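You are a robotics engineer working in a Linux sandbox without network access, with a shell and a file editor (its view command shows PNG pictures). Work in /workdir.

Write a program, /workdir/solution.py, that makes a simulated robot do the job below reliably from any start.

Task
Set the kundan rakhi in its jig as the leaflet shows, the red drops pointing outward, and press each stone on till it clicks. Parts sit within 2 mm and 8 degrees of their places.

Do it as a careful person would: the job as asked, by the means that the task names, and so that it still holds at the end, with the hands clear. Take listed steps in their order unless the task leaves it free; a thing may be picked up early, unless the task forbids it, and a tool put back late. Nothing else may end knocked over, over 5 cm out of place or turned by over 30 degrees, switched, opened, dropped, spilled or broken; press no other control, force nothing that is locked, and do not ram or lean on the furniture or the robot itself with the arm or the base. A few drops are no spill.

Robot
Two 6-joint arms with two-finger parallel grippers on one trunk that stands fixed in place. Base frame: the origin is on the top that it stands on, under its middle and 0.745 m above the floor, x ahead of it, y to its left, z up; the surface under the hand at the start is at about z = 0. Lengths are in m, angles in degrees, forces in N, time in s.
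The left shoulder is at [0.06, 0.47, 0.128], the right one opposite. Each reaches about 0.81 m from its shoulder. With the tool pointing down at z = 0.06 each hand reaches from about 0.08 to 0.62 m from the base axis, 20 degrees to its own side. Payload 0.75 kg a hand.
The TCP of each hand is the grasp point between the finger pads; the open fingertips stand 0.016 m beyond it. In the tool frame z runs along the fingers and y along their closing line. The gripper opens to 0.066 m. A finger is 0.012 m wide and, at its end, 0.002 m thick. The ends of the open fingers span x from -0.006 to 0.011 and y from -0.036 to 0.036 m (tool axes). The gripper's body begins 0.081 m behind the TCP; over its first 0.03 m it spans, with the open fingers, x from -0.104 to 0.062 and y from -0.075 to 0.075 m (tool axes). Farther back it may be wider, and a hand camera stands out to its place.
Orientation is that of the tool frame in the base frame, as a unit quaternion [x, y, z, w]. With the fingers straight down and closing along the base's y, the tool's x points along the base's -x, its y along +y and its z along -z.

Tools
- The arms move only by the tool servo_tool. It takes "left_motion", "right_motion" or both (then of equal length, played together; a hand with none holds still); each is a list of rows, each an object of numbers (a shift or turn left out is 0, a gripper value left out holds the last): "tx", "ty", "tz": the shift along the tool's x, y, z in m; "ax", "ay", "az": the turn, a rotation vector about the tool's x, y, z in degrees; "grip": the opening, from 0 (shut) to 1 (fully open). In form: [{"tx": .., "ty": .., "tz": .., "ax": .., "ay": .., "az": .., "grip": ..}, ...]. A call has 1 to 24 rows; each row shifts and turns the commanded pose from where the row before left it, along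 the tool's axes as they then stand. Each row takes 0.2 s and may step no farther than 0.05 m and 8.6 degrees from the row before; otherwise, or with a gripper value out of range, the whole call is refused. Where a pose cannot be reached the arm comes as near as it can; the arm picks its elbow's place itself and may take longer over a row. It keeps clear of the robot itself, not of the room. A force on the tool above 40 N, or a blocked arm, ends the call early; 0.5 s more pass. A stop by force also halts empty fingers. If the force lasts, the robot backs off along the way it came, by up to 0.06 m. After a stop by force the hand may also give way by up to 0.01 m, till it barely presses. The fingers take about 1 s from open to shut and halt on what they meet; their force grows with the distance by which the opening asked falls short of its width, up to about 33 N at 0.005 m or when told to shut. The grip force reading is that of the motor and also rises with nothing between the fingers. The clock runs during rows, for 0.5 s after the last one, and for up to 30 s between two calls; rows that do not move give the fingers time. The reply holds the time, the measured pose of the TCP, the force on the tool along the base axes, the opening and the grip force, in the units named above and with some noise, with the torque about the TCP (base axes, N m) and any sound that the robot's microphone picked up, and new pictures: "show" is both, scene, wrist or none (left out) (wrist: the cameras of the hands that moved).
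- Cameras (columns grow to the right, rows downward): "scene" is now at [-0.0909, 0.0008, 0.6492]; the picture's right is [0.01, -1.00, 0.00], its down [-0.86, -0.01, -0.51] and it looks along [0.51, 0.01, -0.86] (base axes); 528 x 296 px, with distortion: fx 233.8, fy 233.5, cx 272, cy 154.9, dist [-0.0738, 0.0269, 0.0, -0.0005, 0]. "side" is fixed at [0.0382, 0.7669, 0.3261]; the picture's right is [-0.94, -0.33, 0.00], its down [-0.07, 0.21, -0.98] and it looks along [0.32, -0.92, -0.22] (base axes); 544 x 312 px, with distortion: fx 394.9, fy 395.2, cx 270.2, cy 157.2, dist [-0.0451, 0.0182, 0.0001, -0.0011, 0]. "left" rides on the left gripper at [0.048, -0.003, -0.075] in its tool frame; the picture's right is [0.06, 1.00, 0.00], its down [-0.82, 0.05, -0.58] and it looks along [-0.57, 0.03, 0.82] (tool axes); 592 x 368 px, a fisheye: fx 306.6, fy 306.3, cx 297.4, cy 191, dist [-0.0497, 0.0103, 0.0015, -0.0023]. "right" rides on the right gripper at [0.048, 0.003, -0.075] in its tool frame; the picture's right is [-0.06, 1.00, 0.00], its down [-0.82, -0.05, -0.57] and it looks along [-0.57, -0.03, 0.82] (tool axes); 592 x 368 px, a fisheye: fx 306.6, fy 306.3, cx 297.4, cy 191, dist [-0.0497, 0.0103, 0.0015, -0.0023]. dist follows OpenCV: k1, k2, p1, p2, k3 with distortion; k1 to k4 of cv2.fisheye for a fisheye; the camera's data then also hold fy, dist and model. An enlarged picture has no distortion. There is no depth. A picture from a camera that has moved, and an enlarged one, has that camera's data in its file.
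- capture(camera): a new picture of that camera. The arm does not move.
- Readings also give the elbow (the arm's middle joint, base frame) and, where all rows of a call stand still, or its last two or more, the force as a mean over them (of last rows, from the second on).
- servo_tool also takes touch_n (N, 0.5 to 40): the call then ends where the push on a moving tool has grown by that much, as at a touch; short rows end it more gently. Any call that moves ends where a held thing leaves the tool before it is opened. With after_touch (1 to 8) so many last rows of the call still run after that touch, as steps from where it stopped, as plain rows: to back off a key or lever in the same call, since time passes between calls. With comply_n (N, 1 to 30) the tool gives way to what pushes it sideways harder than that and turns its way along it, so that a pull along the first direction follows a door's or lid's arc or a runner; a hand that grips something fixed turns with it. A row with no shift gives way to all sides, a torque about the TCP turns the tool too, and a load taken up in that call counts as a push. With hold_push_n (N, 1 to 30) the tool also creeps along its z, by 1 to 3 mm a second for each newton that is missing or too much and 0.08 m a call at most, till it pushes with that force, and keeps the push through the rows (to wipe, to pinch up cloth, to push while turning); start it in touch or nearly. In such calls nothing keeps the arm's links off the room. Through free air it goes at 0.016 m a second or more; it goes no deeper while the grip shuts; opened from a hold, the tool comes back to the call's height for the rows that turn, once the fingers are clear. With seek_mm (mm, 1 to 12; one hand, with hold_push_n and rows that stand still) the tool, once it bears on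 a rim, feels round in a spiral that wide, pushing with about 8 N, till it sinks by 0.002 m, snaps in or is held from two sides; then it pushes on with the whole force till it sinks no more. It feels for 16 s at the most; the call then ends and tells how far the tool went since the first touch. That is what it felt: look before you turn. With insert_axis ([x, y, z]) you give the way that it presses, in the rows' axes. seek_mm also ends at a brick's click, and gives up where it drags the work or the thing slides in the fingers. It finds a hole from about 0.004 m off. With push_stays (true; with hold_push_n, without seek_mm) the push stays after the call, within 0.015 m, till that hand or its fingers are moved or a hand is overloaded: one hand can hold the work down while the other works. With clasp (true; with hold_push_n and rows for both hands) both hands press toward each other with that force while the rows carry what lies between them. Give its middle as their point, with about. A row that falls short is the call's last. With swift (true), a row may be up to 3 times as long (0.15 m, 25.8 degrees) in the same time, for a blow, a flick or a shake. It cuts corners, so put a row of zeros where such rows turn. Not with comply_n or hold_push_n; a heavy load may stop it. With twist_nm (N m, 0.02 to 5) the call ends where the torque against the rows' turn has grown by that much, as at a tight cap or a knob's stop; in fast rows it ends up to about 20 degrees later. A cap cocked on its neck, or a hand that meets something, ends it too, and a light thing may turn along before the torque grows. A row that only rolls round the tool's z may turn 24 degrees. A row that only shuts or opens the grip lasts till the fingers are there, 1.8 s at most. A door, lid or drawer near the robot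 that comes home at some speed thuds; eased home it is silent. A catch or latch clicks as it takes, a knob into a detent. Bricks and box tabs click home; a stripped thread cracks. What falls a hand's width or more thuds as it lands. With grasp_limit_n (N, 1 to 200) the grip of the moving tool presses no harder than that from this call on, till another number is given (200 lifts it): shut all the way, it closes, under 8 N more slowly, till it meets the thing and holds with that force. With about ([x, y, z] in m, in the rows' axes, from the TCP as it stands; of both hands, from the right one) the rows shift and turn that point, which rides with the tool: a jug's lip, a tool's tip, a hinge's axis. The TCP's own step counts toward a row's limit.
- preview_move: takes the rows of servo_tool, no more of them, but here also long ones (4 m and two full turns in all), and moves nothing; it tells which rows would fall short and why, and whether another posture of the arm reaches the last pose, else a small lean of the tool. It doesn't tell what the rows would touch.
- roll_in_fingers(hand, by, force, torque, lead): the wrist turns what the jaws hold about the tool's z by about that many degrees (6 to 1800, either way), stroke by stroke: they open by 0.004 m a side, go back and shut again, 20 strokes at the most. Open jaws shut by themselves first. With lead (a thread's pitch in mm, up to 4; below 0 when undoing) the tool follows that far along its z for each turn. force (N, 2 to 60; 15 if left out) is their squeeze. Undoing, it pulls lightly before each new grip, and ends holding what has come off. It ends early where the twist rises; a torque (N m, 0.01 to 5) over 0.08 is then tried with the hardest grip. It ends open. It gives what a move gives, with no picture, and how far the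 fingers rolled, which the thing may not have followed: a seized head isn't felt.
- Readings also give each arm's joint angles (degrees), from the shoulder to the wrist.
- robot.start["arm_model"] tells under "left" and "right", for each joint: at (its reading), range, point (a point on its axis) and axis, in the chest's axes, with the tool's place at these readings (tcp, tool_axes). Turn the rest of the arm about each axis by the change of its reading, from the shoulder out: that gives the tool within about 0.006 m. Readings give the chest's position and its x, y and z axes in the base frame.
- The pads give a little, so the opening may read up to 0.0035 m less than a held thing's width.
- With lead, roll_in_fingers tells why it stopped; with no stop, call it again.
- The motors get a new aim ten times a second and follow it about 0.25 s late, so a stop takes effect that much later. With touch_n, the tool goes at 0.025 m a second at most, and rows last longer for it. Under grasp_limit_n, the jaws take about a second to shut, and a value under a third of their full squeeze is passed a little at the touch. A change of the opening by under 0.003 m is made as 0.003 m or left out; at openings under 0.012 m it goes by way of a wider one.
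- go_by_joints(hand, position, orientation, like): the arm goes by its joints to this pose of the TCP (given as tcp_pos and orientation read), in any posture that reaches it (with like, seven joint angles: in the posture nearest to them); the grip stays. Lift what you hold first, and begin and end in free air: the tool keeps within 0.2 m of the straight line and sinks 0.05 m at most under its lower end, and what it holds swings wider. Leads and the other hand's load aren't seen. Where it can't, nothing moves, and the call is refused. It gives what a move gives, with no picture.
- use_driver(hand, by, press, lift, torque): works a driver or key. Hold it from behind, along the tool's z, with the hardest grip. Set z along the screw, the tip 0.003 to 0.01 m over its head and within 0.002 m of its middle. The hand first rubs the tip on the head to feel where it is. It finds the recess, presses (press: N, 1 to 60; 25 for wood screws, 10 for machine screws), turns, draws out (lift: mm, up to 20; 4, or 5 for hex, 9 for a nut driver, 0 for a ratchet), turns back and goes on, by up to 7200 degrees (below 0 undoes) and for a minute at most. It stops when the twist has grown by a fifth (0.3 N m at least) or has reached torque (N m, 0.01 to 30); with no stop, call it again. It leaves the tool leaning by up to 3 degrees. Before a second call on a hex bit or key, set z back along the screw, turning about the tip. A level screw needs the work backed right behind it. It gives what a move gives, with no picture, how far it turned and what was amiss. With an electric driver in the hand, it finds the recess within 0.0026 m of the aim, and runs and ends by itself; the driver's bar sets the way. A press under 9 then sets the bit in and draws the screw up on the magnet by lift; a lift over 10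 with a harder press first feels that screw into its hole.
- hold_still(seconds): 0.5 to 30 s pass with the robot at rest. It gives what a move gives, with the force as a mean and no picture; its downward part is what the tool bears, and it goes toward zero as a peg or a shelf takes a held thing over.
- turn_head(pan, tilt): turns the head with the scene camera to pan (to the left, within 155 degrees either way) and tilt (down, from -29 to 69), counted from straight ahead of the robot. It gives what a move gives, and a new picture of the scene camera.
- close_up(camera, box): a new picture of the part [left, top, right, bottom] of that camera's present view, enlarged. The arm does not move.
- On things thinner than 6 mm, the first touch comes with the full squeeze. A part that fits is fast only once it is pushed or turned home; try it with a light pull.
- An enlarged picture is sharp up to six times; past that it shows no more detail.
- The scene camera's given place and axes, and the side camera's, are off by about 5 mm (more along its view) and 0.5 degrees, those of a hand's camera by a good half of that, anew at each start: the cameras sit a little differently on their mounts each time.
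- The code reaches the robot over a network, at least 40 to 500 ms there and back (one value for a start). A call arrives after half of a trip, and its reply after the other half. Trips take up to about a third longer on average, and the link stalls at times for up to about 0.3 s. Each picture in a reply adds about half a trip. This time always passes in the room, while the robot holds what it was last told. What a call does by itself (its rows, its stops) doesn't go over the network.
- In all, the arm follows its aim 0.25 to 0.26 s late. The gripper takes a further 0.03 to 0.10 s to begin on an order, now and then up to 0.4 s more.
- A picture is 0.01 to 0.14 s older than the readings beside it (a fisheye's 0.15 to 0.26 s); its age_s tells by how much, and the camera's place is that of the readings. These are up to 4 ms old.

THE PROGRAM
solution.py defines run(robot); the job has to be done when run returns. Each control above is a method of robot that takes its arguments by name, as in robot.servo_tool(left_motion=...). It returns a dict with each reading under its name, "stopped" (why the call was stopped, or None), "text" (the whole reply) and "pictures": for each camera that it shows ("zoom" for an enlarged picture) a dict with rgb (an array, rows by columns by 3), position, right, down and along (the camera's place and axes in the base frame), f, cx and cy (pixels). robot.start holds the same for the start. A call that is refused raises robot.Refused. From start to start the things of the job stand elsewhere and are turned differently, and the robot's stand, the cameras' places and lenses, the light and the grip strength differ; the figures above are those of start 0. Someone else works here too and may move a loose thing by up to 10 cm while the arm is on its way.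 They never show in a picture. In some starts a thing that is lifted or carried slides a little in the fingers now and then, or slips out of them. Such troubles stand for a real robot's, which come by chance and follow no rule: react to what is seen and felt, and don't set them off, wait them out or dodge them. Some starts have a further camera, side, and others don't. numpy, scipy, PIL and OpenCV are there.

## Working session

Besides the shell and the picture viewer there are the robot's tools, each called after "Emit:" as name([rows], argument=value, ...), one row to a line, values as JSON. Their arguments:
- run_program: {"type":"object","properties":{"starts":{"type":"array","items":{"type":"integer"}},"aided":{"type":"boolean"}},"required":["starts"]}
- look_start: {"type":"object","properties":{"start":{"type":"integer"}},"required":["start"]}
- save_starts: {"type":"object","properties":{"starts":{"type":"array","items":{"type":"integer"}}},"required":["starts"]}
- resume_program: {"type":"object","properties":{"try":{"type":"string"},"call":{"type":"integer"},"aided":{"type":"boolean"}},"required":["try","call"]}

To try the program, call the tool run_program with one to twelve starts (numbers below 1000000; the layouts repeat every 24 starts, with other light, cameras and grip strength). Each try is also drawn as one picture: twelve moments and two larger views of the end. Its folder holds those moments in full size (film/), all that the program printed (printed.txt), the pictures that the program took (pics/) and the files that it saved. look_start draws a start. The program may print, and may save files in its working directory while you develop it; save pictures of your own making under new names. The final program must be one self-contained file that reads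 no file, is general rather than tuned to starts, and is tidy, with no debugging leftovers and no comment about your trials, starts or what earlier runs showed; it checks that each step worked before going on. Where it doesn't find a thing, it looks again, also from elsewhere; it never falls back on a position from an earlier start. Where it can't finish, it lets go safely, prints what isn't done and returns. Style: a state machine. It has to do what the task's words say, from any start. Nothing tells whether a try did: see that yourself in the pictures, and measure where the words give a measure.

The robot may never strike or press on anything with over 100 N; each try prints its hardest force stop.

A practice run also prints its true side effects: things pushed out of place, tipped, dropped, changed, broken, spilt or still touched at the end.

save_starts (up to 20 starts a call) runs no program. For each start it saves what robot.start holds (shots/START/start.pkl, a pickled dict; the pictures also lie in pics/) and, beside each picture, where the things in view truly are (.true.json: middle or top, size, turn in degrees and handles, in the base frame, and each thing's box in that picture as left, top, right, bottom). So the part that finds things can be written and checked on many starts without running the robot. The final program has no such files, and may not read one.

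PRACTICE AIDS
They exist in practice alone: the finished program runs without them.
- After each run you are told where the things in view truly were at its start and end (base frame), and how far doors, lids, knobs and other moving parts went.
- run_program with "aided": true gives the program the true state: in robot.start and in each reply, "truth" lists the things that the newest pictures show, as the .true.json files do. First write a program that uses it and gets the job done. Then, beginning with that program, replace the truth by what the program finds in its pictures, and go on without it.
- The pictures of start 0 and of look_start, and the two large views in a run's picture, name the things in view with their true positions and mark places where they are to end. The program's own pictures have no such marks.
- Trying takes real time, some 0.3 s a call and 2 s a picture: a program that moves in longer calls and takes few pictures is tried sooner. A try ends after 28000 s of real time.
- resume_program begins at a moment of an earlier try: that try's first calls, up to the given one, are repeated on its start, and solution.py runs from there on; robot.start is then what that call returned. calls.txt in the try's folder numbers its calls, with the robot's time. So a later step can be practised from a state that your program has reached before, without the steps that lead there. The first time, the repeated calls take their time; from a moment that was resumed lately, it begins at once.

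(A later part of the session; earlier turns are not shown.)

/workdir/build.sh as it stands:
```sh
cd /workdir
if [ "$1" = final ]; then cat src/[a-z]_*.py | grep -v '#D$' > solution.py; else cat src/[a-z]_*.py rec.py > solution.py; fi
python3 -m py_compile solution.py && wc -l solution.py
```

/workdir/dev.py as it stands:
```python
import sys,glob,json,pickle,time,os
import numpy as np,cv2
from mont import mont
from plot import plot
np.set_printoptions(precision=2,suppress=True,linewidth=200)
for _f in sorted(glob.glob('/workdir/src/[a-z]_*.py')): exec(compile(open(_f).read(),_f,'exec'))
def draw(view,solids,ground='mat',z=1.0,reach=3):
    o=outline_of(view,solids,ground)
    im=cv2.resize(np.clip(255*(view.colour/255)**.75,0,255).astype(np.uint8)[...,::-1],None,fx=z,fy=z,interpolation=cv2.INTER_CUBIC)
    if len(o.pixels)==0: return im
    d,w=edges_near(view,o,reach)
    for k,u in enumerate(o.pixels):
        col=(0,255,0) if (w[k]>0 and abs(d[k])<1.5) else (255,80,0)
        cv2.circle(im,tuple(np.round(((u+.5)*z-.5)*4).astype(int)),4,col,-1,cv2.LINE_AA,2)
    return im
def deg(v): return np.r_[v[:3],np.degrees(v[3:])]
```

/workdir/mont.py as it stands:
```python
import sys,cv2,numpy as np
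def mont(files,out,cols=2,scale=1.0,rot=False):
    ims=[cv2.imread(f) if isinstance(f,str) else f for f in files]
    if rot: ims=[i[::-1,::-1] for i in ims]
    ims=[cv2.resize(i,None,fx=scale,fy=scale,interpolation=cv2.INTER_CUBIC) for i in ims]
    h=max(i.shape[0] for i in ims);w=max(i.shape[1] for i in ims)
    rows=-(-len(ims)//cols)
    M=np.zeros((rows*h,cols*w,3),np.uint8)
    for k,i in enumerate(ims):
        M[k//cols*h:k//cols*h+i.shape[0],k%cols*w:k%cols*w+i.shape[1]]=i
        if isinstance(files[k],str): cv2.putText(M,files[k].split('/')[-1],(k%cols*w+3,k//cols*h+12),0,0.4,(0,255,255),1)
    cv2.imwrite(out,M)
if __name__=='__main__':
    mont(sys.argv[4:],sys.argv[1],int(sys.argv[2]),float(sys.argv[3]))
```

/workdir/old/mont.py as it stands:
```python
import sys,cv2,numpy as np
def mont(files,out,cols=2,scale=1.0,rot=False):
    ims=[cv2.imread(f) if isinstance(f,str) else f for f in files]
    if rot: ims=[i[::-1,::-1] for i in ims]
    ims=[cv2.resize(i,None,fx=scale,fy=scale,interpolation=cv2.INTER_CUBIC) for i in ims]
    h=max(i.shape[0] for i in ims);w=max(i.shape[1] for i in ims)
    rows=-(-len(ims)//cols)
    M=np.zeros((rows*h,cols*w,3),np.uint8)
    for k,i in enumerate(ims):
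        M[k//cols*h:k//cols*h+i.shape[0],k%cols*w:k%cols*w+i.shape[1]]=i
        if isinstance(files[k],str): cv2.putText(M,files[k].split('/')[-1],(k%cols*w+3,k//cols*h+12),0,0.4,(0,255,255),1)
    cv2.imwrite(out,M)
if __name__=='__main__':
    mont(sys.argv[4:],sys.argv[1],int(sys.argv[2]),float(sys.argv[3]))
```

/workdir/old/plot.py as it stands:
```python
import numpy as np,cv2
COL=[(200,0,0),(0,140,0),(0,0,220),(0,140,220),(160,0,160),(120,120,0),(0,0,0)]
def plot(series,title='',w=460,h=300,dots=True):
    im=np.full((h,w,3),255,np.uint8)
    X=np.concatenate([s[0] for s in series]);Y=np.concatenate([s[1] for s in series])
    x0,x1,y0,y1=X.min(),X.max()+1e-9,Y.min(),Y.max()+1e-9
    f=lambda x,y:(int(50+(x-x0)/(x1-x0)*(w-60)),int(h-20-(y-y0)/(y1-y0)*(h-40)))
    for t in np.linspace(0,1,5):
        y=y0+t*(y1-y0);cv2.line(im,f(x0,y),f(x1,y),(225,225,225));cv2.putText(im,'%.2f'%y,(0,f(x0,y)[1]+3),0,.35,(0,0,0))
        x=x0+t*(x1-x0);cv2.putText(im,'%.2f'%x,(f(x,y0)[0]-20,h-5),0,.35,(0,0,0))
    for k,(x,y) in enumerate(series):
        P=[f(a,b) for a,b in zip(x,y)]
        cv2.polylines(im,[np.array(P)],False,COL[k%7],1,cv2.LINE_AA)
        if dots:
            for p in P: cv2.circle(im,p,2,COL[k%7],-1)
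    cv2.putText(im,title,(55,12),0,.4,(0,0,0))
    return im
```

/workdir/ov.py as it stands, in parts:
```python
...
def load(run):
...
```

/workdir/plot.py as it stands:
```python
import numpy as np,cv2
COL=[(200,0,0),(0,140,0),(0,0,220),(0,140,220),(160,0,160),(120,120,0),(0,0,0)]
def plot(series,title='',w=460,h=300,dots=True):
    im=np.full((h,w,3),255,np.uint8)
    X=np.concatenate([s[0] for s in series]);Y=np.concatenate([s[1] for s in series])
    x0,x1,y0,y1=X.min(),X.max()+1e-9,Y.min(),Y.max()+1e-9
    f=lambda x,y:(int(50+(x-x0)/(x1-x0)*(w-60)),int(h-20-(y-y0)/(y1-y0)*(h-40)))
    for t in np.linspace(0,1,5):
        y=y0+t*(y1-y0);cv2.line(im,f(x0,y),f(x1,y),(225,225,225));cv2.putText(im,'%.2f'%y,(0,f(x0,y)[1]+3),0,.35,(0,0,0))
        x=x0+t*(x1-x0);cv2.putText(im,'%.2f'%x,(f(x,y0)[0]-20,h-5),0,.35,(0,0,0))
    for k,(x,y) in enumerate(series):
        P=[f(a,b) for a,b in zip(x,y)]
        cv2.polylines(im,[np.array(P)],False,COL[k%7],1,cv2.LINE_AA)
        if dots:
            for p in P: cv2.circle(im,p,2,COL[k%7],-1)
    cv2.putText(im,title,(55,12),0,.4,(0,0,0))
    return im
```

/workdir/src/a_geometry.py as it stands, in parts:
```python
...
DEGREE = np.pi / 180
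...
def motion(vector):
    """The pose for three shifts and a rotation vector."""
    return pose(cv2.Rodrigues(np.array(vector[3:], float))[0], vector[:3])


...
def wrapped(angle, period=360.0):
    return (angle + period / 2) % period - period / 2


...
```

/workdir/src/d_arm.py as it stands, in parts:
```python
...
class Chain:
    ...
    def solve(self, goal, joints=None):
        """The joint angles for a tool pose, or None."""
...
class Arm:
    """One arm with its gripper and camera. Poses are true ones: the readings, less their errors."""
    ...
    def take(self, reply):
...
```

View /workdir/pics/v3.png

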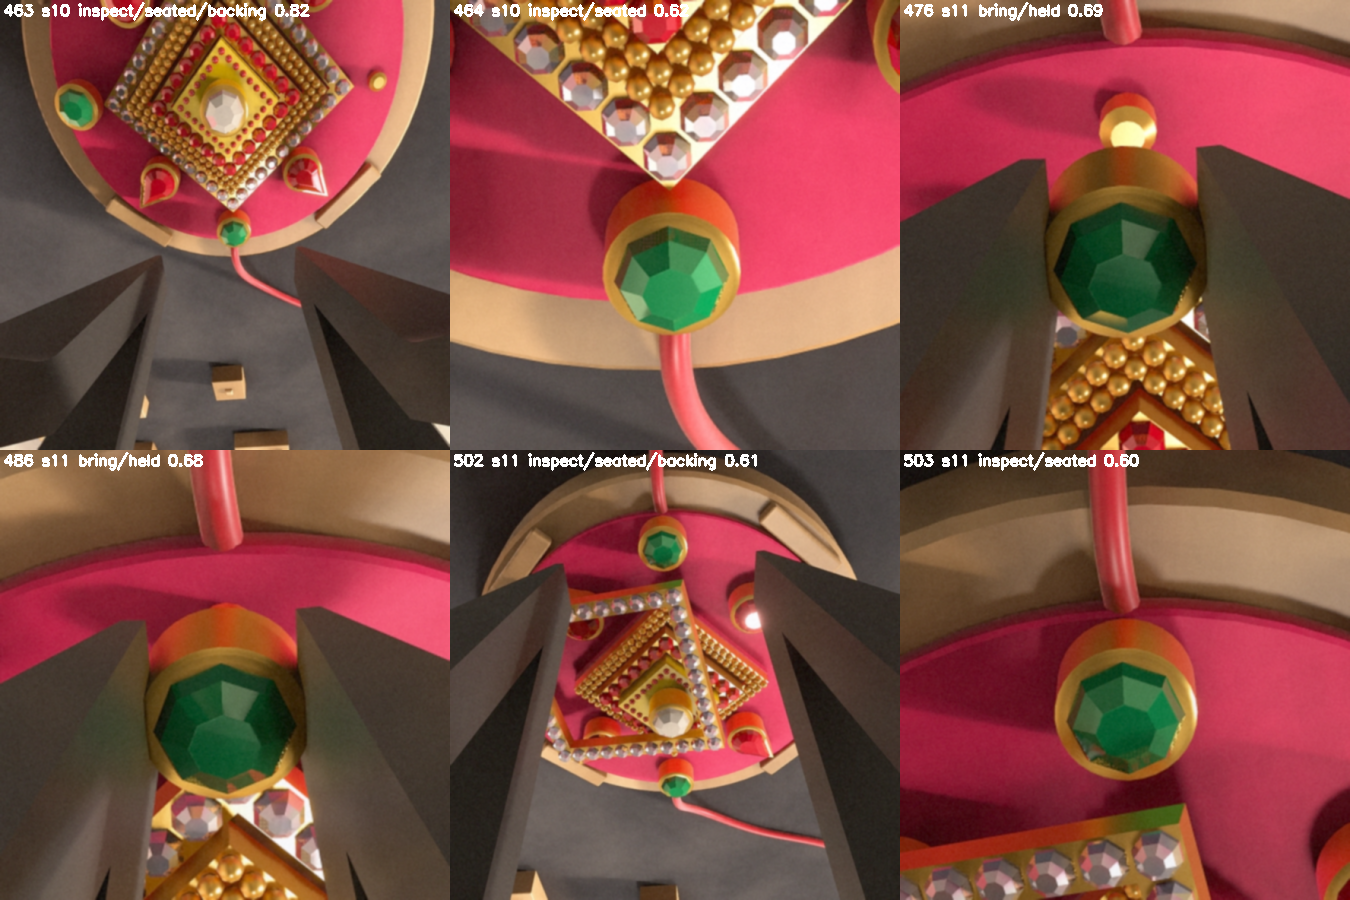

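```bash
cd /workdir && sed -n 484,504p runs/024_start1/calls.txt | cut -c1-150; cp solution.py old/sol_024.py; cat > solution.py <<'E'
import pickle
def run(robot):
    log=pickle.load(open('/workdir/runs/024_start1/log.pkl','rb'))
    for k in range(487,502):
        n,kw,r,_=log[k]
        q=getattr(robot,n)(**kw,show='wrist')
        print(k,q['right_tcp_pos'],r['right_tcp_pos'],q['right_wrist_force'],q.get('heard'))
E
sed -n '/choose 1 /,/choose 2/p' runs/024_start4/notes.txt | head -120
```

```text
484 636.4 s servo_tool
485 637.3 s servo_tool
486 637.5 s close_up
487 638.6 s servo_tool
488 639.5 s servo_tool
489 640.5 s servo_tool
490 641.4 s servo_tool
491 642.3 s servo_tool
492 643.2 s servo_tool
493 644.3 s servo_tool
494 645.4 s servo_tool
495 646.5 s servo_tool
496 647.6 s servo_tool
497 648.6 s servo_tool
498 649.7 s servo_tool
499 651.4 s servo_tool
500 652.7 s servo_tool
501 654.4 s servo_tool
502 654.6 s close_up
503 655.0 s close_up
504 658.4 s servo_tool
[71 126s] choose 1 ball chain border
[71 126s]   plan right 0.6 0.0 [252.29  71.51  19.2 ] tilt 8
[71 126s] locate 1 ball chain border
[73 131s]    locate [-0.47  2.91 -1.53 -0.42 -0.06 -0.36] 0.66 175
[73 131s] take 1 ball chain border
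[75 133s]    take/correct_part [-0.31 -0.57  0.51 -1.48 -0.25 -0.03] 0.62 300
[82 142s]   settled 1.3 [-0.22 -0.43 -4.24] [-0.63 -0.42  0.55] 562
[83 142s]    take/correct_part [-0.08 -0.17  0.43  0.05  0.06  0.14] 0.59 279
[84 145s]    width -1.3 sunk 0.3
[84 145s] bring 1 ball chain border
[87 150s]    bring/held [-0.34 -1.73  1.52 -1.09 -0.38 -0.27] 0.69 230
[89 152s]    bring/held [ 0.11 -0.32  0.8  -0.18 -0.19 -0.15] 0.74 254
[90 152s]    bring/backing [ 0.08  0.01  0.22 -0.22  0.05 -0.06] 0.84 206
[94 158s]   settled 1 [ 0.43 -0.66  0.32] [-0.38  0.03 -0.05] 378
[95 158s]    bring/held [-0.08  0.02  0.24 -0.13  0.08  0.15] 0.64 216
[95 158s]    hover [-0.35 -0.18  5.61 -0.24  0.16  0.01]
[95 158s] lower 1 ball chain border
[95 158s]      creep [-0.38  0.14  4.11] 3.3
[96 160s]      creep [-0.01  0.45  3.16] 4.6
[97 161s]      creep [0.36 1.02 2.75] 8.4
[98 162s]      creep [0.62 1.34 1.46] 11.3
[99 163s]      creep [0.62 1.35 1.33] 12.9
[100 164s]      creep [0.67 1.33 1.2 ] 14.8
[101 165s]      creep [0.57 1.38 1.21] 14.8
[102 166s]      creep [0.57 1.34 1.19] 14.4
[103 167s]      creep [0.67 1.35 1.15] 13.8
[104 168s]      creep [0.62 1.32 1.15] 14.5
[105 169s]      creep [0.37 1.3  1.24] 15.5
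[105 169s]    lowered [-0.65  1.17  2.74  1.51  0.84 -0.2 ] 15.5
[105 169s] SETBACK the ball chain border does not go over its step
[105 169s] recover 1 ball chain border
[105 169s] bring 1 ball chain border
[108 172s]    bring/held [-0.23 -0.04 -0.08  0.14  0.04  0.07] 0.73 239
[109 172s]    bring/backing [-0.01 -0.24 -0.24 -0.26  0.08 -0.16] 0.84 200
[119 185s]   settled 1.3 [-0.35  0.01 -0.08] [-0.23 -0.09  0.43] 378
[120 185s]    bring/held [ 0.05  0.49 -0.57  0.    0.02 -0.03] 0.71 243
[120 185s]    hover [-0.05  0.02  5.67 -0.03 -0.08 -0.  ]
[120 185s] lower 1 ball chain border
[120 185s]      creep [-0.01  0.08  4.17] 3.7
[121 187s]      creep [0.06 0.3  3.53] 5.1
[122 188s]      creep [0.37 0.71 2.99] 6.3
[123 189s]      creep [0.39 1.04 2.5 ] 9.9
[124 190s]      creep [0.83 2.03 2.08] 14.1
[125 191s]      creep [0.82 2.04 2.04] 15.5
[126 192s]      creep [0.93 2.09 2.02] 16.4
[127 193s]      creep [0.73 1.99 2.  ] 17.2
[128 194s]      creep [0.82 1.91 1.96] 18.4
[129 195s]      creep [0.78 1.98 1.85] 20.0
[130 196s]      creep [0.53 1.75 1.65] 20.2
[130 196s]    lowered [-0.86  1.6   3.15  2.15  0.84 -0.48] 20.2
[130 196s] SETBACK the ball chain border does not go over its step
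[130 196s] recover 1 ball chain border
[130 196s] bring 1 ball chain border
[133 198s]    bring/held [ 0.04  0.1   0.22 -0.07  0.72  0.54] 0.68 237
[134 198s]    bring/backing [ 0.12  0.03  0.27 -0.24  0.06 -0.02] 0.86 210
[137 204s]   settled 1 [-0.4  -1.24 -1.8 ] [ 0.11 -0.34  0.8 ] 377
[138 204s]    bring/held [-0.46  0.38 -0.63  0.35 -0.57 -0.33] 0.64 221
[138 204s]    hover [-0.14 -0.01  5.96  0.36 -0.69 -0.44]
[138 204s] lower 1 ball chain border
[138 204s]      creep [-0.1   0.12  4.46] 3.5
[139 205s]      creep [ 0.12 -0.2   3.1 ] 4.8
[140 206s]      creep [0.78 0.78 2.84] 7.4
[141 207s]      creep [0.7  1.41 2.25] 8.9
[142 208s]      creep [0.77 1.43 1.93] 12.8
[143 209s]      creep [0.77 1.49 1.8 ] 14.3
[144 210s]      creep [0.73 1.51 1.79] 16.5
[145 211s]      creep [0.73 1.47 1.76] 18.6
[146 212s]      creep [0.73 1.48 1.72] 19.8
[147 213s]      creep [0.73 1.52 1.73] 21.9
[148 214s]      creep [0.74 1.28 1.4 ] 19.6
[148 214s]    lowered [-0.38  1.41  2.91  2.19 -0.09 -0.74] 19.6
[148 214s] SETBACK the ball chain border does not go over its step
[148 214s] recover 1 ball chain border
[148 214s] bring 1 ball chain border
[151 217s]    bring/held [ 0.02 -0.1   0.11 -0.17  0.65  0.35] 0.69 246
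[152 217s]    bring/backing [-0.02 -0.16 -0.11 -0.28  0.1   0.03] 0.85 204
[155 222s]   settled 1 [ 0.86 -1.55 -1.37] [-0.24 -0.16  0.04] 377
[156 222s]    bring/held [-0.1   0.34 -0.68  0.33 -0.45 -0.24] 0.65 213
[156 222s]    hover [-0.15 -0.19  5.16 -0.05 -0.48 -0.23]
[156 222s] lower 1 ball chain border
[156 222s]      creep [-0.23 -0.    3.66] 3.2
[157 224s]      creep [0.26 0.76 2.99] 4.8
[158 224s]      creep [0.23 0.92 2.48] 8.4
[159 226s]      creep [0.35 1.16 2.09] 13.3
[160 227s]      creep [0.5  1.64 2.06] 14.1
[161 228s]      creep [0.46 1.62 2.02] 14.1
[162 229s]      creep [0.51 1.69 2.02] 14.8
[163 230s]      creep [0.46 1.61 2.  ] 17.2
[164 231s]      creep [0.36 1.57 1.97] 17.2
[165 232s]      creep [0.41 1.64 1.86] 18.8
[166 233s]      creep [0.52 1.55 1.73] 20.7
[166 233s]    lowered [-0.72  1.45  3.24  2.05  0.36 -0.49] 20.7
[166 233s] SETBACK the ball chain border does not go over its step
[166 233s] recover 1 ball chain border
[166 233s] put_down 1 ball chain border
[171 241s]   settled 1 [ 0.39 -0.15  0.09] [0.12 0.   0.47] 288
[174 246s] locate 1 ball chain border
[176 248s]    locate [-0.46  1.9  -0.99 -0.03 -0.34  2.19] 0.39 114
[176 248s] take 1 ball chain border
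[178 250s]    take/correct_part [ 0.12  0.96 -0.64  0.35 -0.4  -0.16] 0.36 176
[178 250s] SETBACK the ball chain border is not between the fingers
[178 250s] recover 1 ball chain border
[178 250s] locate 1 ball chain border
[180 253s]    locate [ 0.11  0.98 -0.39  0.18 -0.2  -0.37] 0.36 103
[182 255s]    locate [ 1.92  0.73 -0.23  0.17 -0.06 -0.67] 0.81 153
[182 255s] take 1 ball chain border
[184 261s]    take/correct_part [-1.62 -1.1  -0.77  0.02 -0.09 -0.81] 0.51 235
[201 281s]   settled 1.6 [ 0.95  0.01 -0.76] [0.21 0.1  0.4 ] 312
[202 281s]    take/correct_part [-0.41 -0.1  -1.   -0.16  0.19 -0.02] 0.53 251
[203 284s]    width -1.3 sunk -0.8
[205 286s]    take/correct_part [-0.17 -0.01 -0.43 -0.15  0.09  0.12] 0.56 269
[243 330s]   settled 3 [-1.02 -0.08 -0.15] [0.54 0.83 1.32] 312
[244 330s]    take/correct_part [-0.32  0.11 -0.29 -0.21  0.36 -0.1 ] 0.56 264
[245 332s]    width -1.3 sunk -1.4
[247 334s]    take/correct_part [-0.08 -0.26 -0.07 -0.01  0.13 -0.53] 0.57 275
[284 378s]   settled 3 [-0.3   1.09 -0.22] [-0.52  2.    1.47] 312
[285 378s]    take/correct_part [-0.12  0.17 -0.25 -0.19  0.46  0.06] 0.54 260
[286 380s]    width -1.3 sunk -1.6
[288 382s]    take/correct_part [ 0.15  0.52 -0.32  0.03  0.28 -0.56] 0.55 271
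[333 435s]   settled 3.5 [ 0.9  -0.14  0.15] [0.31 0.69 1.73] 312
```

Emit:
resume_program(try="024_start1", call=486)

```text
start 1: the program ran to its end; ended at 656 s after 15 calls; force stops 0; side effects: none; picture: runs/025_start1/film.png
truly, at the start (base frame, m): crystal border middle [0.385, 0.145, 0.023], turned -90.0 degrees; ball chain border middle [0.303, 0.22, 0.023], turned -90.0 degrees; ruby border middle [0.385, 0.22, 0.023], turned -90.0 degrees; centre tile middle [0.315, 0.147, 0.022], turned -90.0 degrees; drop stone middle [0.408, -0.095, 0.024], turned 0.0 degrees; drop stone middle [0.408, -0.175, 0.024], turned 0.0 degrees; drop stone middle [0.364, -0.135, 0.024], turned 0.0 degrees; drop stone middle [0.32, -0.215, 0.024], turned 0.0 degrees; round stone middle [0.405, -0.135, 0.024], turned -90.0 degrees; round stone middle [0.361, -0.215, 0.024], turned -90.0 degrees; round stone middle [0.317, -0.095, 0.024], turned -90.0 degrees; round stone middle [0.317, -0.175, 0.024], turned -90.0 degrees; round stone middle [0.361, -0.175, 0.024], turned -90.0 degrees; rakhi backing middle [0.298, 0.015, 0.034], turned -90.0 degrees; rakhi tie middle [0.255, 0.119, 0.014]; rakhi board middle [0.323, 0.015, 0.014], turned -90.0 degrees
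truly, at the end (base frame, m): crystal border middle [0.297, 0.015, 0.03], turned -48.0 degrees; ball chain border middle [0.298, 0.014, 0.033], turned -48.0 degrees; ruby border middle [0.298, 0.014, 0.036], turned -138.0 degrees; centre tile middle [0.298, 0.014, 0.038], turned -48.0 degrees; drop stone middle [0.277, 0.038, 0.031], turned 134.0 degrees; drop stone middle [0.321, 0.035, 0.031], turned 42.0 degrees; drop stone middle [0.275, -0.006, 0.031], turned -138.0 degrees; drop stone middle [0.318, -0.008, 0.031], turned -48.0 degrees; round stone middle [0.405, -0.135, 0.024], turned -90.0 degrees; round stone middle [0.3, 0.052, 0.031], turned -48.0 degrees; round stone middle [0.295, -0.022, 0.031], turned -48.0 degrees; round stone middle [0.335, 0.013, 0.031], turned 44.0 degrees; round stone middle [0.298, 0.015, 0.044], turned -93.0 degrees; rakhi backing middle [0.298, 0.015, 0.034], turned -93.0 degrees; rakhi board middle [0.323, 0.015, 0.014], turned -90.0 degrees; rakhi tie middle [0.256, -0.088, 0.014]
487 [0.2904, -0.0146, 0.0517] [0.2905, -0.0147, 0.0517] [0.5, 2.7, 4.9] None
488 [0.2907, -0.0146, 0.0512] [0.2909, -0.0145, 0.051] [1.6, 2.2, 5.8] None
489 [0.291, -0.0142, 0.0508] [0.2912, -0.0141, 0.0507] [3.7, 6.4, 12.1] None
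490 [0.291, -0.0143, 0.0499] [0.2912, -0.014, 0.0499] [4.3, 7.8, 11.8] None
491 [0.2904, -0.0153, 0.0492] [0.2911, -0.0141, 0.0497] [3.1, 5.3, 11.7] None
492 [0.2901, -0.0151, 0.0476] [0.2904, -0.0156, 0.0474] [3.4, 7.1, 12.4] None
493 [0.2901, -0.0152, 0.0475] [0.2903, -0.0156, 0.0474] [-2.3, 0.5, 7.7] None
494 [0.2901, -0.0151, 0.0475] [0.2903, -0.0156, 0.0473] [1.0, 1.3, 9.6] None
495 [0.2901, -0.0151, 0.0473] [0.2903, -0.0155, 0.0471] [1.0, 1.3, 13.4] None
496 [0.2901, -0.0152, 0.0471] [0.2903, -0.0155, 0.0469] [3.9, 7.9, 19.2] None
497 [0.2899, -0.0155, 0.0469] [0.29, -0.0154, 0.0459] [-1.6, -0.5, 19.7] None
498 [0.2899, -0.0156, 0.0464] [0.29, -0.0156, 0.0462] [0.0, 0.5, 1.0] snap
499 [0.2897, -0.0159, 0.0464] [0.2899, -0.0159, 0.0462] [-2.8, -4.7, -0.4] None
500 [0.2902, -0.0159, 0.0666] [0.291, -0.0162, 0.0668] [-0.3, 0.6, -5.8] None
501 [0.2906, -0.0156, 0.0689] [0.2906, -0.016, 0.0672] [3.1, 5.9, -3.0] None
```

```bash
cd /workdir && cat > an17.py <<'E'
from dev import *
log=pickle.load(open(f'runs/{sys.argv[1]}/log.pkl','rb'));side=sys.argv[2];a,b=int(sys.argv[3]),int(sys.argv[4])
class R: start=log[0][2]
A=Arm(R,side);C=A.tool;Cl=C;ql=A.joints;qcl=ql
for k,(n,kw,r,note) in enumerate(log):
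    if side+'_motion' not in kw: continue
    q0=A.joints;T0=A.tool;A.take(r)
    for row in kw[side+'_motion']: C=C@motion([row.get(x,0)*1e3 for x in('tx','ty','tz')]+[row.get(x,0)*DEGREE for x in('ax','ay','az')])
    qc=A.chain.solve(C,A.joints)
    u=np.r_[(C[:3,3]-A.chain.shoulder)[:2],0];u/=np.linalg.norm(u);M=np.array([u,np.cross([0,0,1],u),[0,0,1]])
    I=[1,2,4]
    if a<=k<b: print(k,len(kw[side+'_motion']),'dp',M@(A.tool-T0)[:3,3],'q',np.degrees(A.joints)[I],'dq',np.degrees(A.joints-q0)[I],'lead',np.degrees(wrapped(qc-A.joints,2*np.pi))[I],'F',M@r[side+'_wrist_force'])
    Cl=C
E
python3 an17.py 024_start4 right 88 142; python3 an17.py 024_start1 right 478 493
```

```text
88 3 dp [ 2.3  0.6 -2.6] q [  8.34 113.45  48.9 ] dq [ 0.05  0.63 -1.85] lead [ 0.25  0.54 -0.45] F [-2.78  0.06  1.3 ]
91 6 dp [ 1.91  0.26 -5.7 ] q [  9.11 113.67  47.67] dq [ 0.78  0.22 -1.23] lead [ 0.35  0.49 -0.46] F [0.9  0.84 3.5 ]
92 1 dp [-1.03 -0.   -4.  ] q [  9.37 114.2   46.88] dq [ 0.26  0.54 -0.79] lead [ 0.39  0.42 -0.44] F [2.28 1.04 3.4 ]
93 1 dp [-0.15 -0.54 -1.2 ] q [  9.47 114.33  46.64] dq [ 0.1   0.13 -0.24] lead [ 0.44  0.43 -0.49] F [1.56 1.1  3.1 ]
94 1 dp [-0.1   0.17 -1.2 ] q [  9.66 114.31  46.64] dq [ 0.19 -0.02 -0.01] lead [ 0.33  0.5  -0.62] F [0.68 0.84 3.3 ]
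96 1 dp [ 0.72 -0.06 -1.  ] q [  9.77 114.43  46.17] dq [ 0.1   0.12 -0.46] lead [ 0.45  0.52 -0.52] F [0.77 0.66 4.6 ]
97 1 dp [ 0.58 -0.02 -0.4 ] q [  9.79 114.52  45.82] dq [ 0.02  0.09 -0.36] lead [ 0.6   0.63 -0.54] F [ 0.91 -0.4   8.4 ]
98 1 dp [ 0.36 -0.03 -1.3 ] q [  9.94 114.6   45.48] dq [ 0.15  0.08 -0.33] lead [ 0.54  0.83 -0.58] F [ 2.26  1.49 11.3 ]
99 1 dp [-0.05  0.09 -0.1 ] q [  9.83 114.83  45.13] dq [-0.11  0.23 -0.35] lead [ 0.61  0.89 -0.47] F [ 3.49  0.93 12.9 ]
100 1 dp [ 0.   0.  -0.1] q [  9.8  114.91  45.  ] dq [-0.03  0.08 -0.13] lead [ 0.59  1.09 -0.57] F [ 1.87  0.13 14.8 ]
101 1 dp [-0.05  0.09 -0.  ] q [  9.76 114.98  44.89] dq [-0.04  0.07 -0.11] lead [ 0.57  1.29 -0.68] F [ 3.49  0.93 14.8 ]
102 1 dp [-0.14  0.04 -0.  ] q [  9.58 115.28  44.45] dq [-0.17  0.3  -0.45] lead [ 0.69  1.27 -0.44] F [ 5.    1.31 14.4 ]
103 1 dp [ 0. -0.  0.] q [  9.47 115.48  44.12] dq [-0.11  0.21 -0.33] lead [ 0.75  1.33 -0.32] F [ 4.84  0.77 13.8 ]
104 1 dp [-0.14  0.04 -0.  ] q [  9.34 115.71  43.78] dq [-0.13  0.22 -0.33] lead [ 0.82  1.38 -0.2 ] F [ 5.7   1.49 14.5 ]
105 1 dp [-0.23  0.21  0.1 ] q [  9.18 115.94  43.46] dq [-0.16  0.24 -0.32] lead [ 0.92  1.41 -0.08] F [ 7.86  0.52 15.5 ]
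106 3 dp [ 1.    0.67 15.8 ] q [  7.42 114.87  45.8 ] dq [-1.76 -1.07  2.34] lead [-0.93 -0.32 -0.22] F [ 0.81 -0.01 -5.3 ]
107 3 dp [-1.56 -1.32 -2.2 ] q [  8.54 113.5   48.42] dq [ 1.12 -1.37  2.62] lead [ 0.37 -0.29 -0.21] F [-6.94 -1.08 -0.5 ]
110 6 dp [ 0.75  1.33 -7.  ] q [  9.39 113.86  47.23] dq [ 0.86  0.36 -1.2 ] lead [ 0.36  0.5  -0.39] F [0.83 0.57 3.6 ]
111 1 dp [-1.34 -1.09 -2.6 ] q [  9.45 114.38  46.64] dq [ 0.05  0.52 -0.58] lead [ 0.52  0.35 -0.41] F [1.24 0.23 3.9 ]
112 1 dp [ 0.52  0.29 -1.7 ] q [  9.72 114.38  46.37] dq [ 0.27  0.01 -0.27] lead [ 0.43  0.38 -0.36] F [1.24 1.27 4.3 ]
113 1 dp [-0.19 -1.71 -0.3 ] q [  9.79 114.33  46.49] dq [ 0.07 -0.05  0.12] lead [ 0.37  0.47 -0.53] F [1.53 0.74 3.9 ]
114 1 dp [0. 0. 0.] q [  9.79 114.33  46.49] dq [0. 0. 0.] lead [ 0.38  0.45 -0.51] F [ 1.   -0.36  2.5 ]
115 1 dp [-0. -0. -0.] q [  9.79 114.33  46.49] dq [ 0. -0.  0.] lead [ 0.39  0.43 -0.49] F [-0.11  0.4   3.8 ]
116 1 dp [0. 0. 0.] q [  9.79 114.33  46.49] dq [0. 0. 0.] lead [ 0.4   0.4  -0.48] F [-0.11 -0.63  2.9 ]
117 6 dp [1.45 2.75 6.  ] q [  9.27 113.74  47.38] dq [-0.51 -0.59  0.89] lead [ 0.42  0.51 -0.43] F [ 0.36 -0.03  3.  ]
118 1 dp [-1.16 -0.99 -4.1 ] q [  9.55 114.27  46.65] dq [ 0.28  0.52 -0.73] lead [ 0.41  0.48 -0.48] F [2.15 0.05 3.7 ]
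119 1 dp [-0.38 -0.55 -1.4 ] q [  9.64 114.46  46.36] dq [ 0.09  0.2  -0.29] lead [ 0.44  0.4  -0.42] F [ 1.31 -0.3   3.7 ]
121 1 dp [ 0.58 -0.02 -0.9 ] q [  9.83 114.4   46.23] dq [ 0.19 -0.07 -0.12] lead [ 0.46  0.62 -0.65] F [0.25 1.4  5.1 ]
122 1 dp [ 0.45  0.02 -0.5 ] q [  9.84 114.54  45.84] dq [ 0.01  0.14 -0.39] lead [ 0.64  0.66 -0.63] F [0.18 0.9  6.3 ]
123 1 dp [ 0.26  0.15 -0.5 ] q [  9.89 114.58  45.67] dq [ 0.06  0.04 -0.18] lead [ 0.72  0.88 -0.85] F [1.44 1.72 9.9 ]
124 1 dp [ 0.93  0.18 -0.4 ] q [  9.89 114.73  45.1 ] dq [-0.01  0.15 -0.56] lead [ 0.8   1.   -0.63] F [ 1.49  0.61 14.1 ]
125 1 dp [-0.05  0.09  0.  ] q [  9.77 114.94  44.77] dq [-0.12  0.22 -0.33] lead [ 0.86  1.2  -0.65] F [ 2.24 -0.12 15.5 ]
126 1 dp [-0.  0. -0.] q [  9.61 115.21  44.33] dq [-0.15  0.27 -0.44] lead [ 0.94  1.35 -0.56] F [ 3.96  0.5  16.4 ]
127 1 dp [-0.32  0.16  0.  ] q [  9.38 115.61  43.77] dq [-0.24  0.4  -0.56] lead [ 1.11  1.38 -0.35] F [ 4.71  0.81 17.2 ]
128 1 dp [-0.09 -0.05  0.  ] q [  9.25 115.84  43.43] dq [-0.13  0.23 -0.34] lead [ 1.17  1.55 -0.35] F [ 3.87  0.46 18.4 ]
129 1 dp [-0.05  0.09 -0.1 ] q [  9.14 116.05  43.09] dq [-0.11  0.21 -0.35] lead [ 1.23  1.72 -0.34] F [ 5.04  1.23 20.  ]
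130 1 dp [-0.41  0.11 -0.2 ] q [  9.   116.34  42.71] dq [-0.15  0.29 -0.37] lead [ 1.31  1.82 -0.29] F [ 7.25  0.99 20.2 ]
131 3 dp [ 1.41 -0.48 15.  ] q [  7.56 114.92  45.46] dq [-1.43 -1.41  2.74] lead [-1.15  0.   -0.56] F [ 0.   0.  -6.5]
132 3 dp [-2.2  -0.99 -2.4 ] q [  8.67 113.56  48.22] dq [ 1.11 -1.37  2.76] lead [ 0.24 -0.16 -0.25] F [-7.65 -0.01 -0.6 ]
135 6 dp [ 0.27  1.98 -6.  ] q [  9.28 114.15  46.95] dq [ 0.61  0.59 -1.26] lead [ 0.34  0.43 -0.33] F [1.12 1.08 4.5 ]
136 1 dp [-0.61 -0.34 -2.8 ] q [  9.48 114.51  46.39] dq [ 0.2   0.36 -0.56] lead [ 0.41  0.31 -0.3 ] F [1.74 0.17 4.4 ]
137 1 dp [ 0.14 -1.07 -0.6 ] q [  9.56 114.53  46.28] dq [ 0.08  0.02 -0.12] lead [ 0.47  0.3  -0.34] F [0.66 0.25 3.5 ]
139 1 dp [-0.   0.  -1.5] q [  9.72 114.63  46.01] dq [ 0.16  0.1  -0.27] lead [ 0.52  0.35 -0.42] F [1.95 0.4  4.8 ]
140 1 dp [ 1.12  0.05 -0.2 ] q [  9.76 114.67  45.61] dq [ 0.04  0.04 -0.4 ] lead [ 0.7   0.43 -0.37] F [0.17 0.1  7.4 ]
141 1 dp [ 0.48  0.38 -0.6 ] q [  9.87 114.66  45.43] dq [ 0.1  -0.01 -0.18] lead [ 0.7   0.72 -0.57] F [1.33 0.28 8.9 ]
478 6 dp [ 1.34  1.57 -8.1 ] q [34.01 72.97 71.45] dq [ 0.79  0.24 -0.98] lead [-0.12  0.2   0.12] F [ 3.89 -0.4   2.2 ]
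479 1 dp [ 0.67  0.   -0.5 ] q [34.   73.09 71.08] dq [-0.01  0.12 -0.37] lead [0.05 0.36 0.06] F [2.68 0.46 3.4 ]
480 1 dp [-1.42 -1.84 -2.7 ] q [34.09 73.46 70.92] dq [ 0.09  0.37 -0.16] lead [-0.01  0.41 -0.23] F [ 3.54 -0.57  3.7 ]
481 1 dp [-0.22  0.22 -1.  ] q [34.18 73.5  70.9 ] dq [ 0.09  0.03 -0.02] lead [ 0.02  0.3  -0.26] F [-3.13  1.11  2.9 ]
482 1 dp [-0.09  0.18 -1.9 ] q [34.36 73.56 70.76] dq [ 0.18  0.06 -0.13] lead [-0.04  0.04 -0.05] F [-5.9   0.16  1.1 ]
483 6 dp [ 3.22  0.06 10.3 ] q [33.99 72.16 71.99] dq [-0.37 -1.4   1.23] lead [-0.1   0.68 -0.19] F [ 2.01 -0.44  2.6 ]
484 1 dp [-0.8  -0.18 -3.3 ] q [33.95 72.89 71.19] dq [-0.04  0.73 -0.8 ] lead [-0.14  0.86 -0.23] F [2.77 0.72 3.6 ]
485 1 dp [-1.39 -0.14 -4.7 ] q [34.05 73.67 70.44] dq [ 0.09  0.78 -0.76] lead [-0.24  0.75 -0.14] F [2.28 0.14 3.1 ]
487 1 dp [ 0.31  0.05 -0.5 ] q [34.07 73.74 70.24] dq [ 0.02  0.07 -0.2 ] lead [-0.14  0.88 -0.25] F [ 2.37 -0.26  4.4 ]
488 1 dp [ 0.36 -0.27 -0.7 ] q [34.08 73.85 69.96] dq [ 0.02  0.12 -0.28] lead [-0.1   1.05 -0.32] F [ 2.95 -0.53  7.  ]
489 1 dp [ 0.49 -0.09 -0.3 ] q [34.03 74.02 69.6 ] dq [-0.06  0.17 -0.36] lead [-0.04  1.26 -0.34] F [ 6.8  -0.62 12.2 ]
490 1 dp [ 0.09  0.04 -0.8 ] q [33.95 74.33 69.15] dq [-0.08  0.31 -0.45] lead [-0.02  1.46 -0.34] F [ 7.69 -1.52 12.  ]
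491 1 dp [-0.13  0.04 -0.2 ] q [33.86 74.52 68.93] dq [-0.09  0.2  -0.22] lead [-0.01  1.78 -0.56] F [ 8.59 -1.08 13.3 ]
492 1 dp [-1.65 -0.04 -2.3 ] q [33.51 75.6  67.95] dq [-0.34  1.08 -0.99] lead [0.25 1.18 0.03] F [ 5.72 -0.28 11.2 ]
```

```bash
cd /workdir && sh build.sh && wc -l src/*.py solution.py && cat src/a_geometry.py src/b_shapes.py
```

```text
1404 solution.py
    80 src/a_geometry.py
   158 src/b_shapes.py
   246 src/c_vision.py
   273 src/d_arm.py
    66 src/e_survey.py
    73 src/f_plan.py
   459 src/g_job.py
  1404 solution.py
  2759 total
"""Sets the kundan rakhi in its jig, part by part in the leaflet's order.

Lengths are in millimetres; poses are 4 x 4 matrices. Every position comes from
fitting a model of the thing to an enlarged picture of a hand camera.
"""
from dataclasses import dataclass, field
from functools import cached_property
from itertools import product

import cv2
import numpy as np
from scipy.spatial.transform import Rotation

DEGREE = np.pi / 180


# ------------------------------------------------------------------ geometry

def pose(rotation=np.eye(3), at=(0, 0, 0)):
    matrix = np.eye(4)
    matrix[:3, :3] = rotation
    matrix[:3, 3] = at
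    return matrix


def shift(x=0.0, y=0.0, z=0.0):
    return pose(at=(x, y, z))


def motion(vector):
    """The pose for three shifts and a rotation vector."""
    return pose(cv2.Rodrigues(np.array(vector[3:], float))[0], vector[:3])


def vector_of(matrix):
    return np.r_[matrix[:3, 3], Rotation.from_matrix(matrix[:3, :3]).as_rotvec()]


def turn(x=0.0, y=0.0, z=0.0):
    """The pose for a rotation vector in degrees."""
    return motion([0, 0, 0, x * DEGREE, y * DEGREE, z * DEGREE])


def inverse(matrix):
    return pose(matrix[:3, :3].T, -matrix[:3, :3].T @ matrix[:3, 3])


def carry(matrix, points):
    return np.asarray(points, float) @ matrix[:3, :3].T + matrix[:3, 3]


def adjoint(matrix):
    """Carries a small motion from a frame into the frame in which its pose is given."""
    rotation = matrix[:3, :3]
    lever = np.cross(matrix[:3, 3], rotation.T).T
    return np.block([[rotation, lever], [np.zeros((3, 3)), rotation]])


def heading(matrix):
    return np.arctan2(matrix[1, 0] - matrix[0, 1], matrix[0, 0] + matrix[1, 1]) / DEGREE


def lean(matrix):
    return np.arccos(np.clip(matrix[2, 2], -1, 1)) / DEGREE


def levelled(matrix):
    return shift(*matrix[:3, 3]) @ turn(z=heading(matrix))


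def spread(shifts, turns):
    """A covariance from three shifts (mm) and three turns (degrees)."""
    return np.diag(np.r_[np.ones(3) * shifts, np.ones(3) * turns * DEGREE] ** 2)


def wrapped(angle, period=360.0):
    return (angle + period / 2) % period - period / 2


DOWN = turn(y=180)


# -------------------------------------------------------------------- shapes

# What a surface looks like in any light: log(green / blue), log(red / green), log(brightness).
TONES = {
    "mat": (0, 0, 0), "table": (0, 0, 1), "finger": (0, 0, 0), "wood": (0.4, 0.3, 0.8),
    "gold": (0.85, 0.3, 0.5), "felt": (-0.7, 1.5, 0.5), "red": (-0.2, 1.3, 0.3),
    "white": (0, 0, 1), "green": (0.7, -0.9, 0.3), "unknown": (np.nan,) * 3,
}


@dataclass
class Solid:
    """A convex piece; the outline of a traced one is looked for in pictures."""
    corners: np.ndarray
    surface: str
    traced: bool = True


def moved(solids, matrix):
    return [Solid(carry(matrix, s.corners), s.surface, s.traced) for s in solids]


def untraced(solids):
    return [Solid(s.corners, s.surface, False) for s in solids]


def circle(radius, count=32):
    angles = np.arange(count) * 2 * np.pi / count
    return radius * np.c_[np.cos(angles), np.sin(angles)]


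def square(half):
    return half * np.array([[1.0, 1], [-1, 1], [-1, -1], [1, -1]])


def pear(radius, tip):
    start = np.arccos(radius / tip)
    angles = np.linspace(start, 2 * np.pi - start, 24)
    return np.vstack([radius * np.c_[np.cos(angles), np.sin(angles)], [tip, 0]])


def loft(surface, *layers, at=(0, 0), traced=True):
    """The solid spanned by outlines at given heights."""
    return Solid(np.vstack([np.c_[outline + at, np.full(len(outline), height)]
                            for outline, height in layers]), surface, traced)


def row_of_gems(half, count):
    side = np.c_[np.full(count - 1, half), np.linspace(-half, half, count)[:-1], np.zeros(count - 1)]
    return np.vstack([carry(turn(z=90 * k), side)[:, :2] for k in range(4)])


def frame_shape(outer, inner, height):
    bar = np.array([[outer, outer], [outer, -outer], [inner, inner], [inner, -inner]])
    return [solid for k in range(4)
            for solid in moved([loft("gold", (bar, 0), (bar, height))], turn(z=90 * k))]


def gem_border(outer, inner, height, row, count, radius, girdle, top, surface):
    gem = circle(radius, 8)
    return frame_shape(outer, inner, height) + [
        loft(surface, (gem, height), (gem, girdle), (0.55 * gem, top), at=at) for at in row_of_gems(row, count)]


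def chain_border():
    ball = [(circle(0.85 * np.cos(rise), 10), 3.94 + 0.85 * np.sin(rise)) for rise in (-0.3, 0.2, 0.7, 1.2)]
    rows = np.vstack([row_of_gems(16.46, 16), row_of_gems(14.28, 14)])
    return frame_shape(17.28, 13.57, 3.69) + [loft("gold", *ball, at=at) for at in rows]


def stone_shape(cup, gem, surface):
    return [loft("gold", (cup, 0), (cup, 5.6)), loft(surface, (gem, 5.93), (gem, 6.25), (0.52 * gem, STONE_TOP))]


def finger_shape(width):
    """Both fingers in the tool frame."""
    tip = product((8.74, -1.17), (0, 1.13), [15.9])
    root = product((20.0, -19.8), (5.2, 26.0), [-40])
    corners = np.array([*tip, *root]) + [0, width / 2, 0]
    return [Solid(corners * [1, side, 1], "finger") for side in (1, -1)]


FINGERTIP = np.array([3.8, 0, 15.9])
FELT_HEIGHT = 27.0
STEP = 3.2
STEP_HALVES = (16.5, 12.2, 7.9)
STUD_HEIGHT = 3.3
POST_TOP = 13.3
STUD_RADII = {"drop": 28.25, "green": 37.25}
DISC_RADIUS = 42.85
STONE_TOP = 8.2


def backing_shape():
    """The backing in its jig; z is 0 on the felt, x runs through a green stone's stud."""
    def stud(at, foot):
        return loft("gold", (circle(1.9, 16), foot), (circle(1.9, 16), foot + STUD_HEIGHT - 0.7),
                    (circle(1.3, 16), foot + STUD_HEIGHT), at=at)

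    diamond = turn(z=45)
    disc = circle(DISC_RADIUS, 96)
    solids = [loft("wood", (circle(50, 48), -3), traced=False), loft("felt", (disc, 0), (disc, -2.6))]
    for k in range(4):
        lug = square(1) * [2.5, 10.5] + [45.3, 0]
        tie = square(1) * [6, 3] + [48, 0]
        solids += moved([loft("unknown", (lug, -3), (lug, 1), traced=False)], turn(z=45 + 90 * k))
        solids += moved([loft("unknown", (tie, -3), (tie, 0.5), traced=False)], turn(z=90 * k))
        solids += moved([stud((STUD_RADII["green"], 0), 0)], turn(z=90 * k))
        solids += moved([stud((STUD_RADII["drop"], 0), 0)], turn(z=45 + 90 * k))
    for level, half in enumerate(STEP_HALVES, 1):
        solids += moved([loft("felt", (square(half), level * STEP), traced=False)], diamond)
    post = loft("gold", (square(2.6), 3 * STEP), (square(2.6), POST_TOP - 0.6), (square(2), POST_TOP))
    return solids + moved([post], diamond) + [stud((0, 0), POST_TOP)]


BACKING = backing_shape()


@dataclass
class Kind:
    """A kind of part. Its frame lies in its underside, on the axis of its hole."""
    name: str
    shape: list
    surface: str
    half: float
    period: float
    hover: float
    tips: tuple

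    @property
    def is_stone(self):
        return self.name.endswith("stone")


CRYSTAL = Kind("crystal border", gem_border(22.13, 17.88, 2.96, 20.02, 11, 1.7, 3.66, 5.27, "white"),
               "white", half=22.1, period=90, hover=5.5, tips=(11, 0, 1.0))
CHAIN = Kind("ball chain border", chain_border(), "gold", half=17.3, period=90, hover=5.5, tips=(0, 0, 1.2))
RUBY = Kind("ruby border", gem_border(12.98, 9.18, 3.14, 11.13, 7, 1.83, 3.46, 4.96, "red"),
            "red", half=13.0, period=90, hover=5.5, tips=(0, 0, 1.0))
TILE = Kind("centre tile", gem_border(8.65, 2.88, 4.04, 7.21, 8, 0.71, 4.37, 4.87, "red"),
            "gold", half=8.6, period=90, hover=8.5, tips=(0, 0, 1.5))
WHITE = Kind("white stone", stone_shape(circle(5.22), circle(4.33, 8), "white"),
             "white", half=5.2, period=45, hover=5.5, tips=(0, 0, 3.0))
DROP = Kind("red drop stone", stone_shape(pear(5.2, 10.42), pear(4.27, 8.41), "red"),
            "red", half=5.2, period=360, hover=6.0, tips=(2, 0, 3.0))
GREEN = Kind("green stone", stone_shape(circle(5.22), circle(4.33, 8), "green"),
             "green", half=5.2, period=45, hover=6.0, tips=(0, 0, 3.0))

# The leaflet: each part with its place on the backing.
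LEAFLET = [
    *((kind, shift(z=level * STEP) @ turn(z=45)) for level, kind in enumerate((CRYSTAL, CHAIN, RUBY, TILE))),
    (WHITE, shift(z=POST_TOP)),
    *((DROP, turn(z=angle) @ shift(STUD_RADII["drop"])) for angle in (45, -45, 135, -135)),
    *((GREEN, turn(z=angle) @ shift(STUD_RADII["green"])) for angle in (0, 90, -90, 180)),
]
KINDS = dict(crystal=CRYSTAL, chain=CHAIN, ruby=RUBY, tile=TILE, white=WHITE, drop=DROP, green=GREEN)  #D
```

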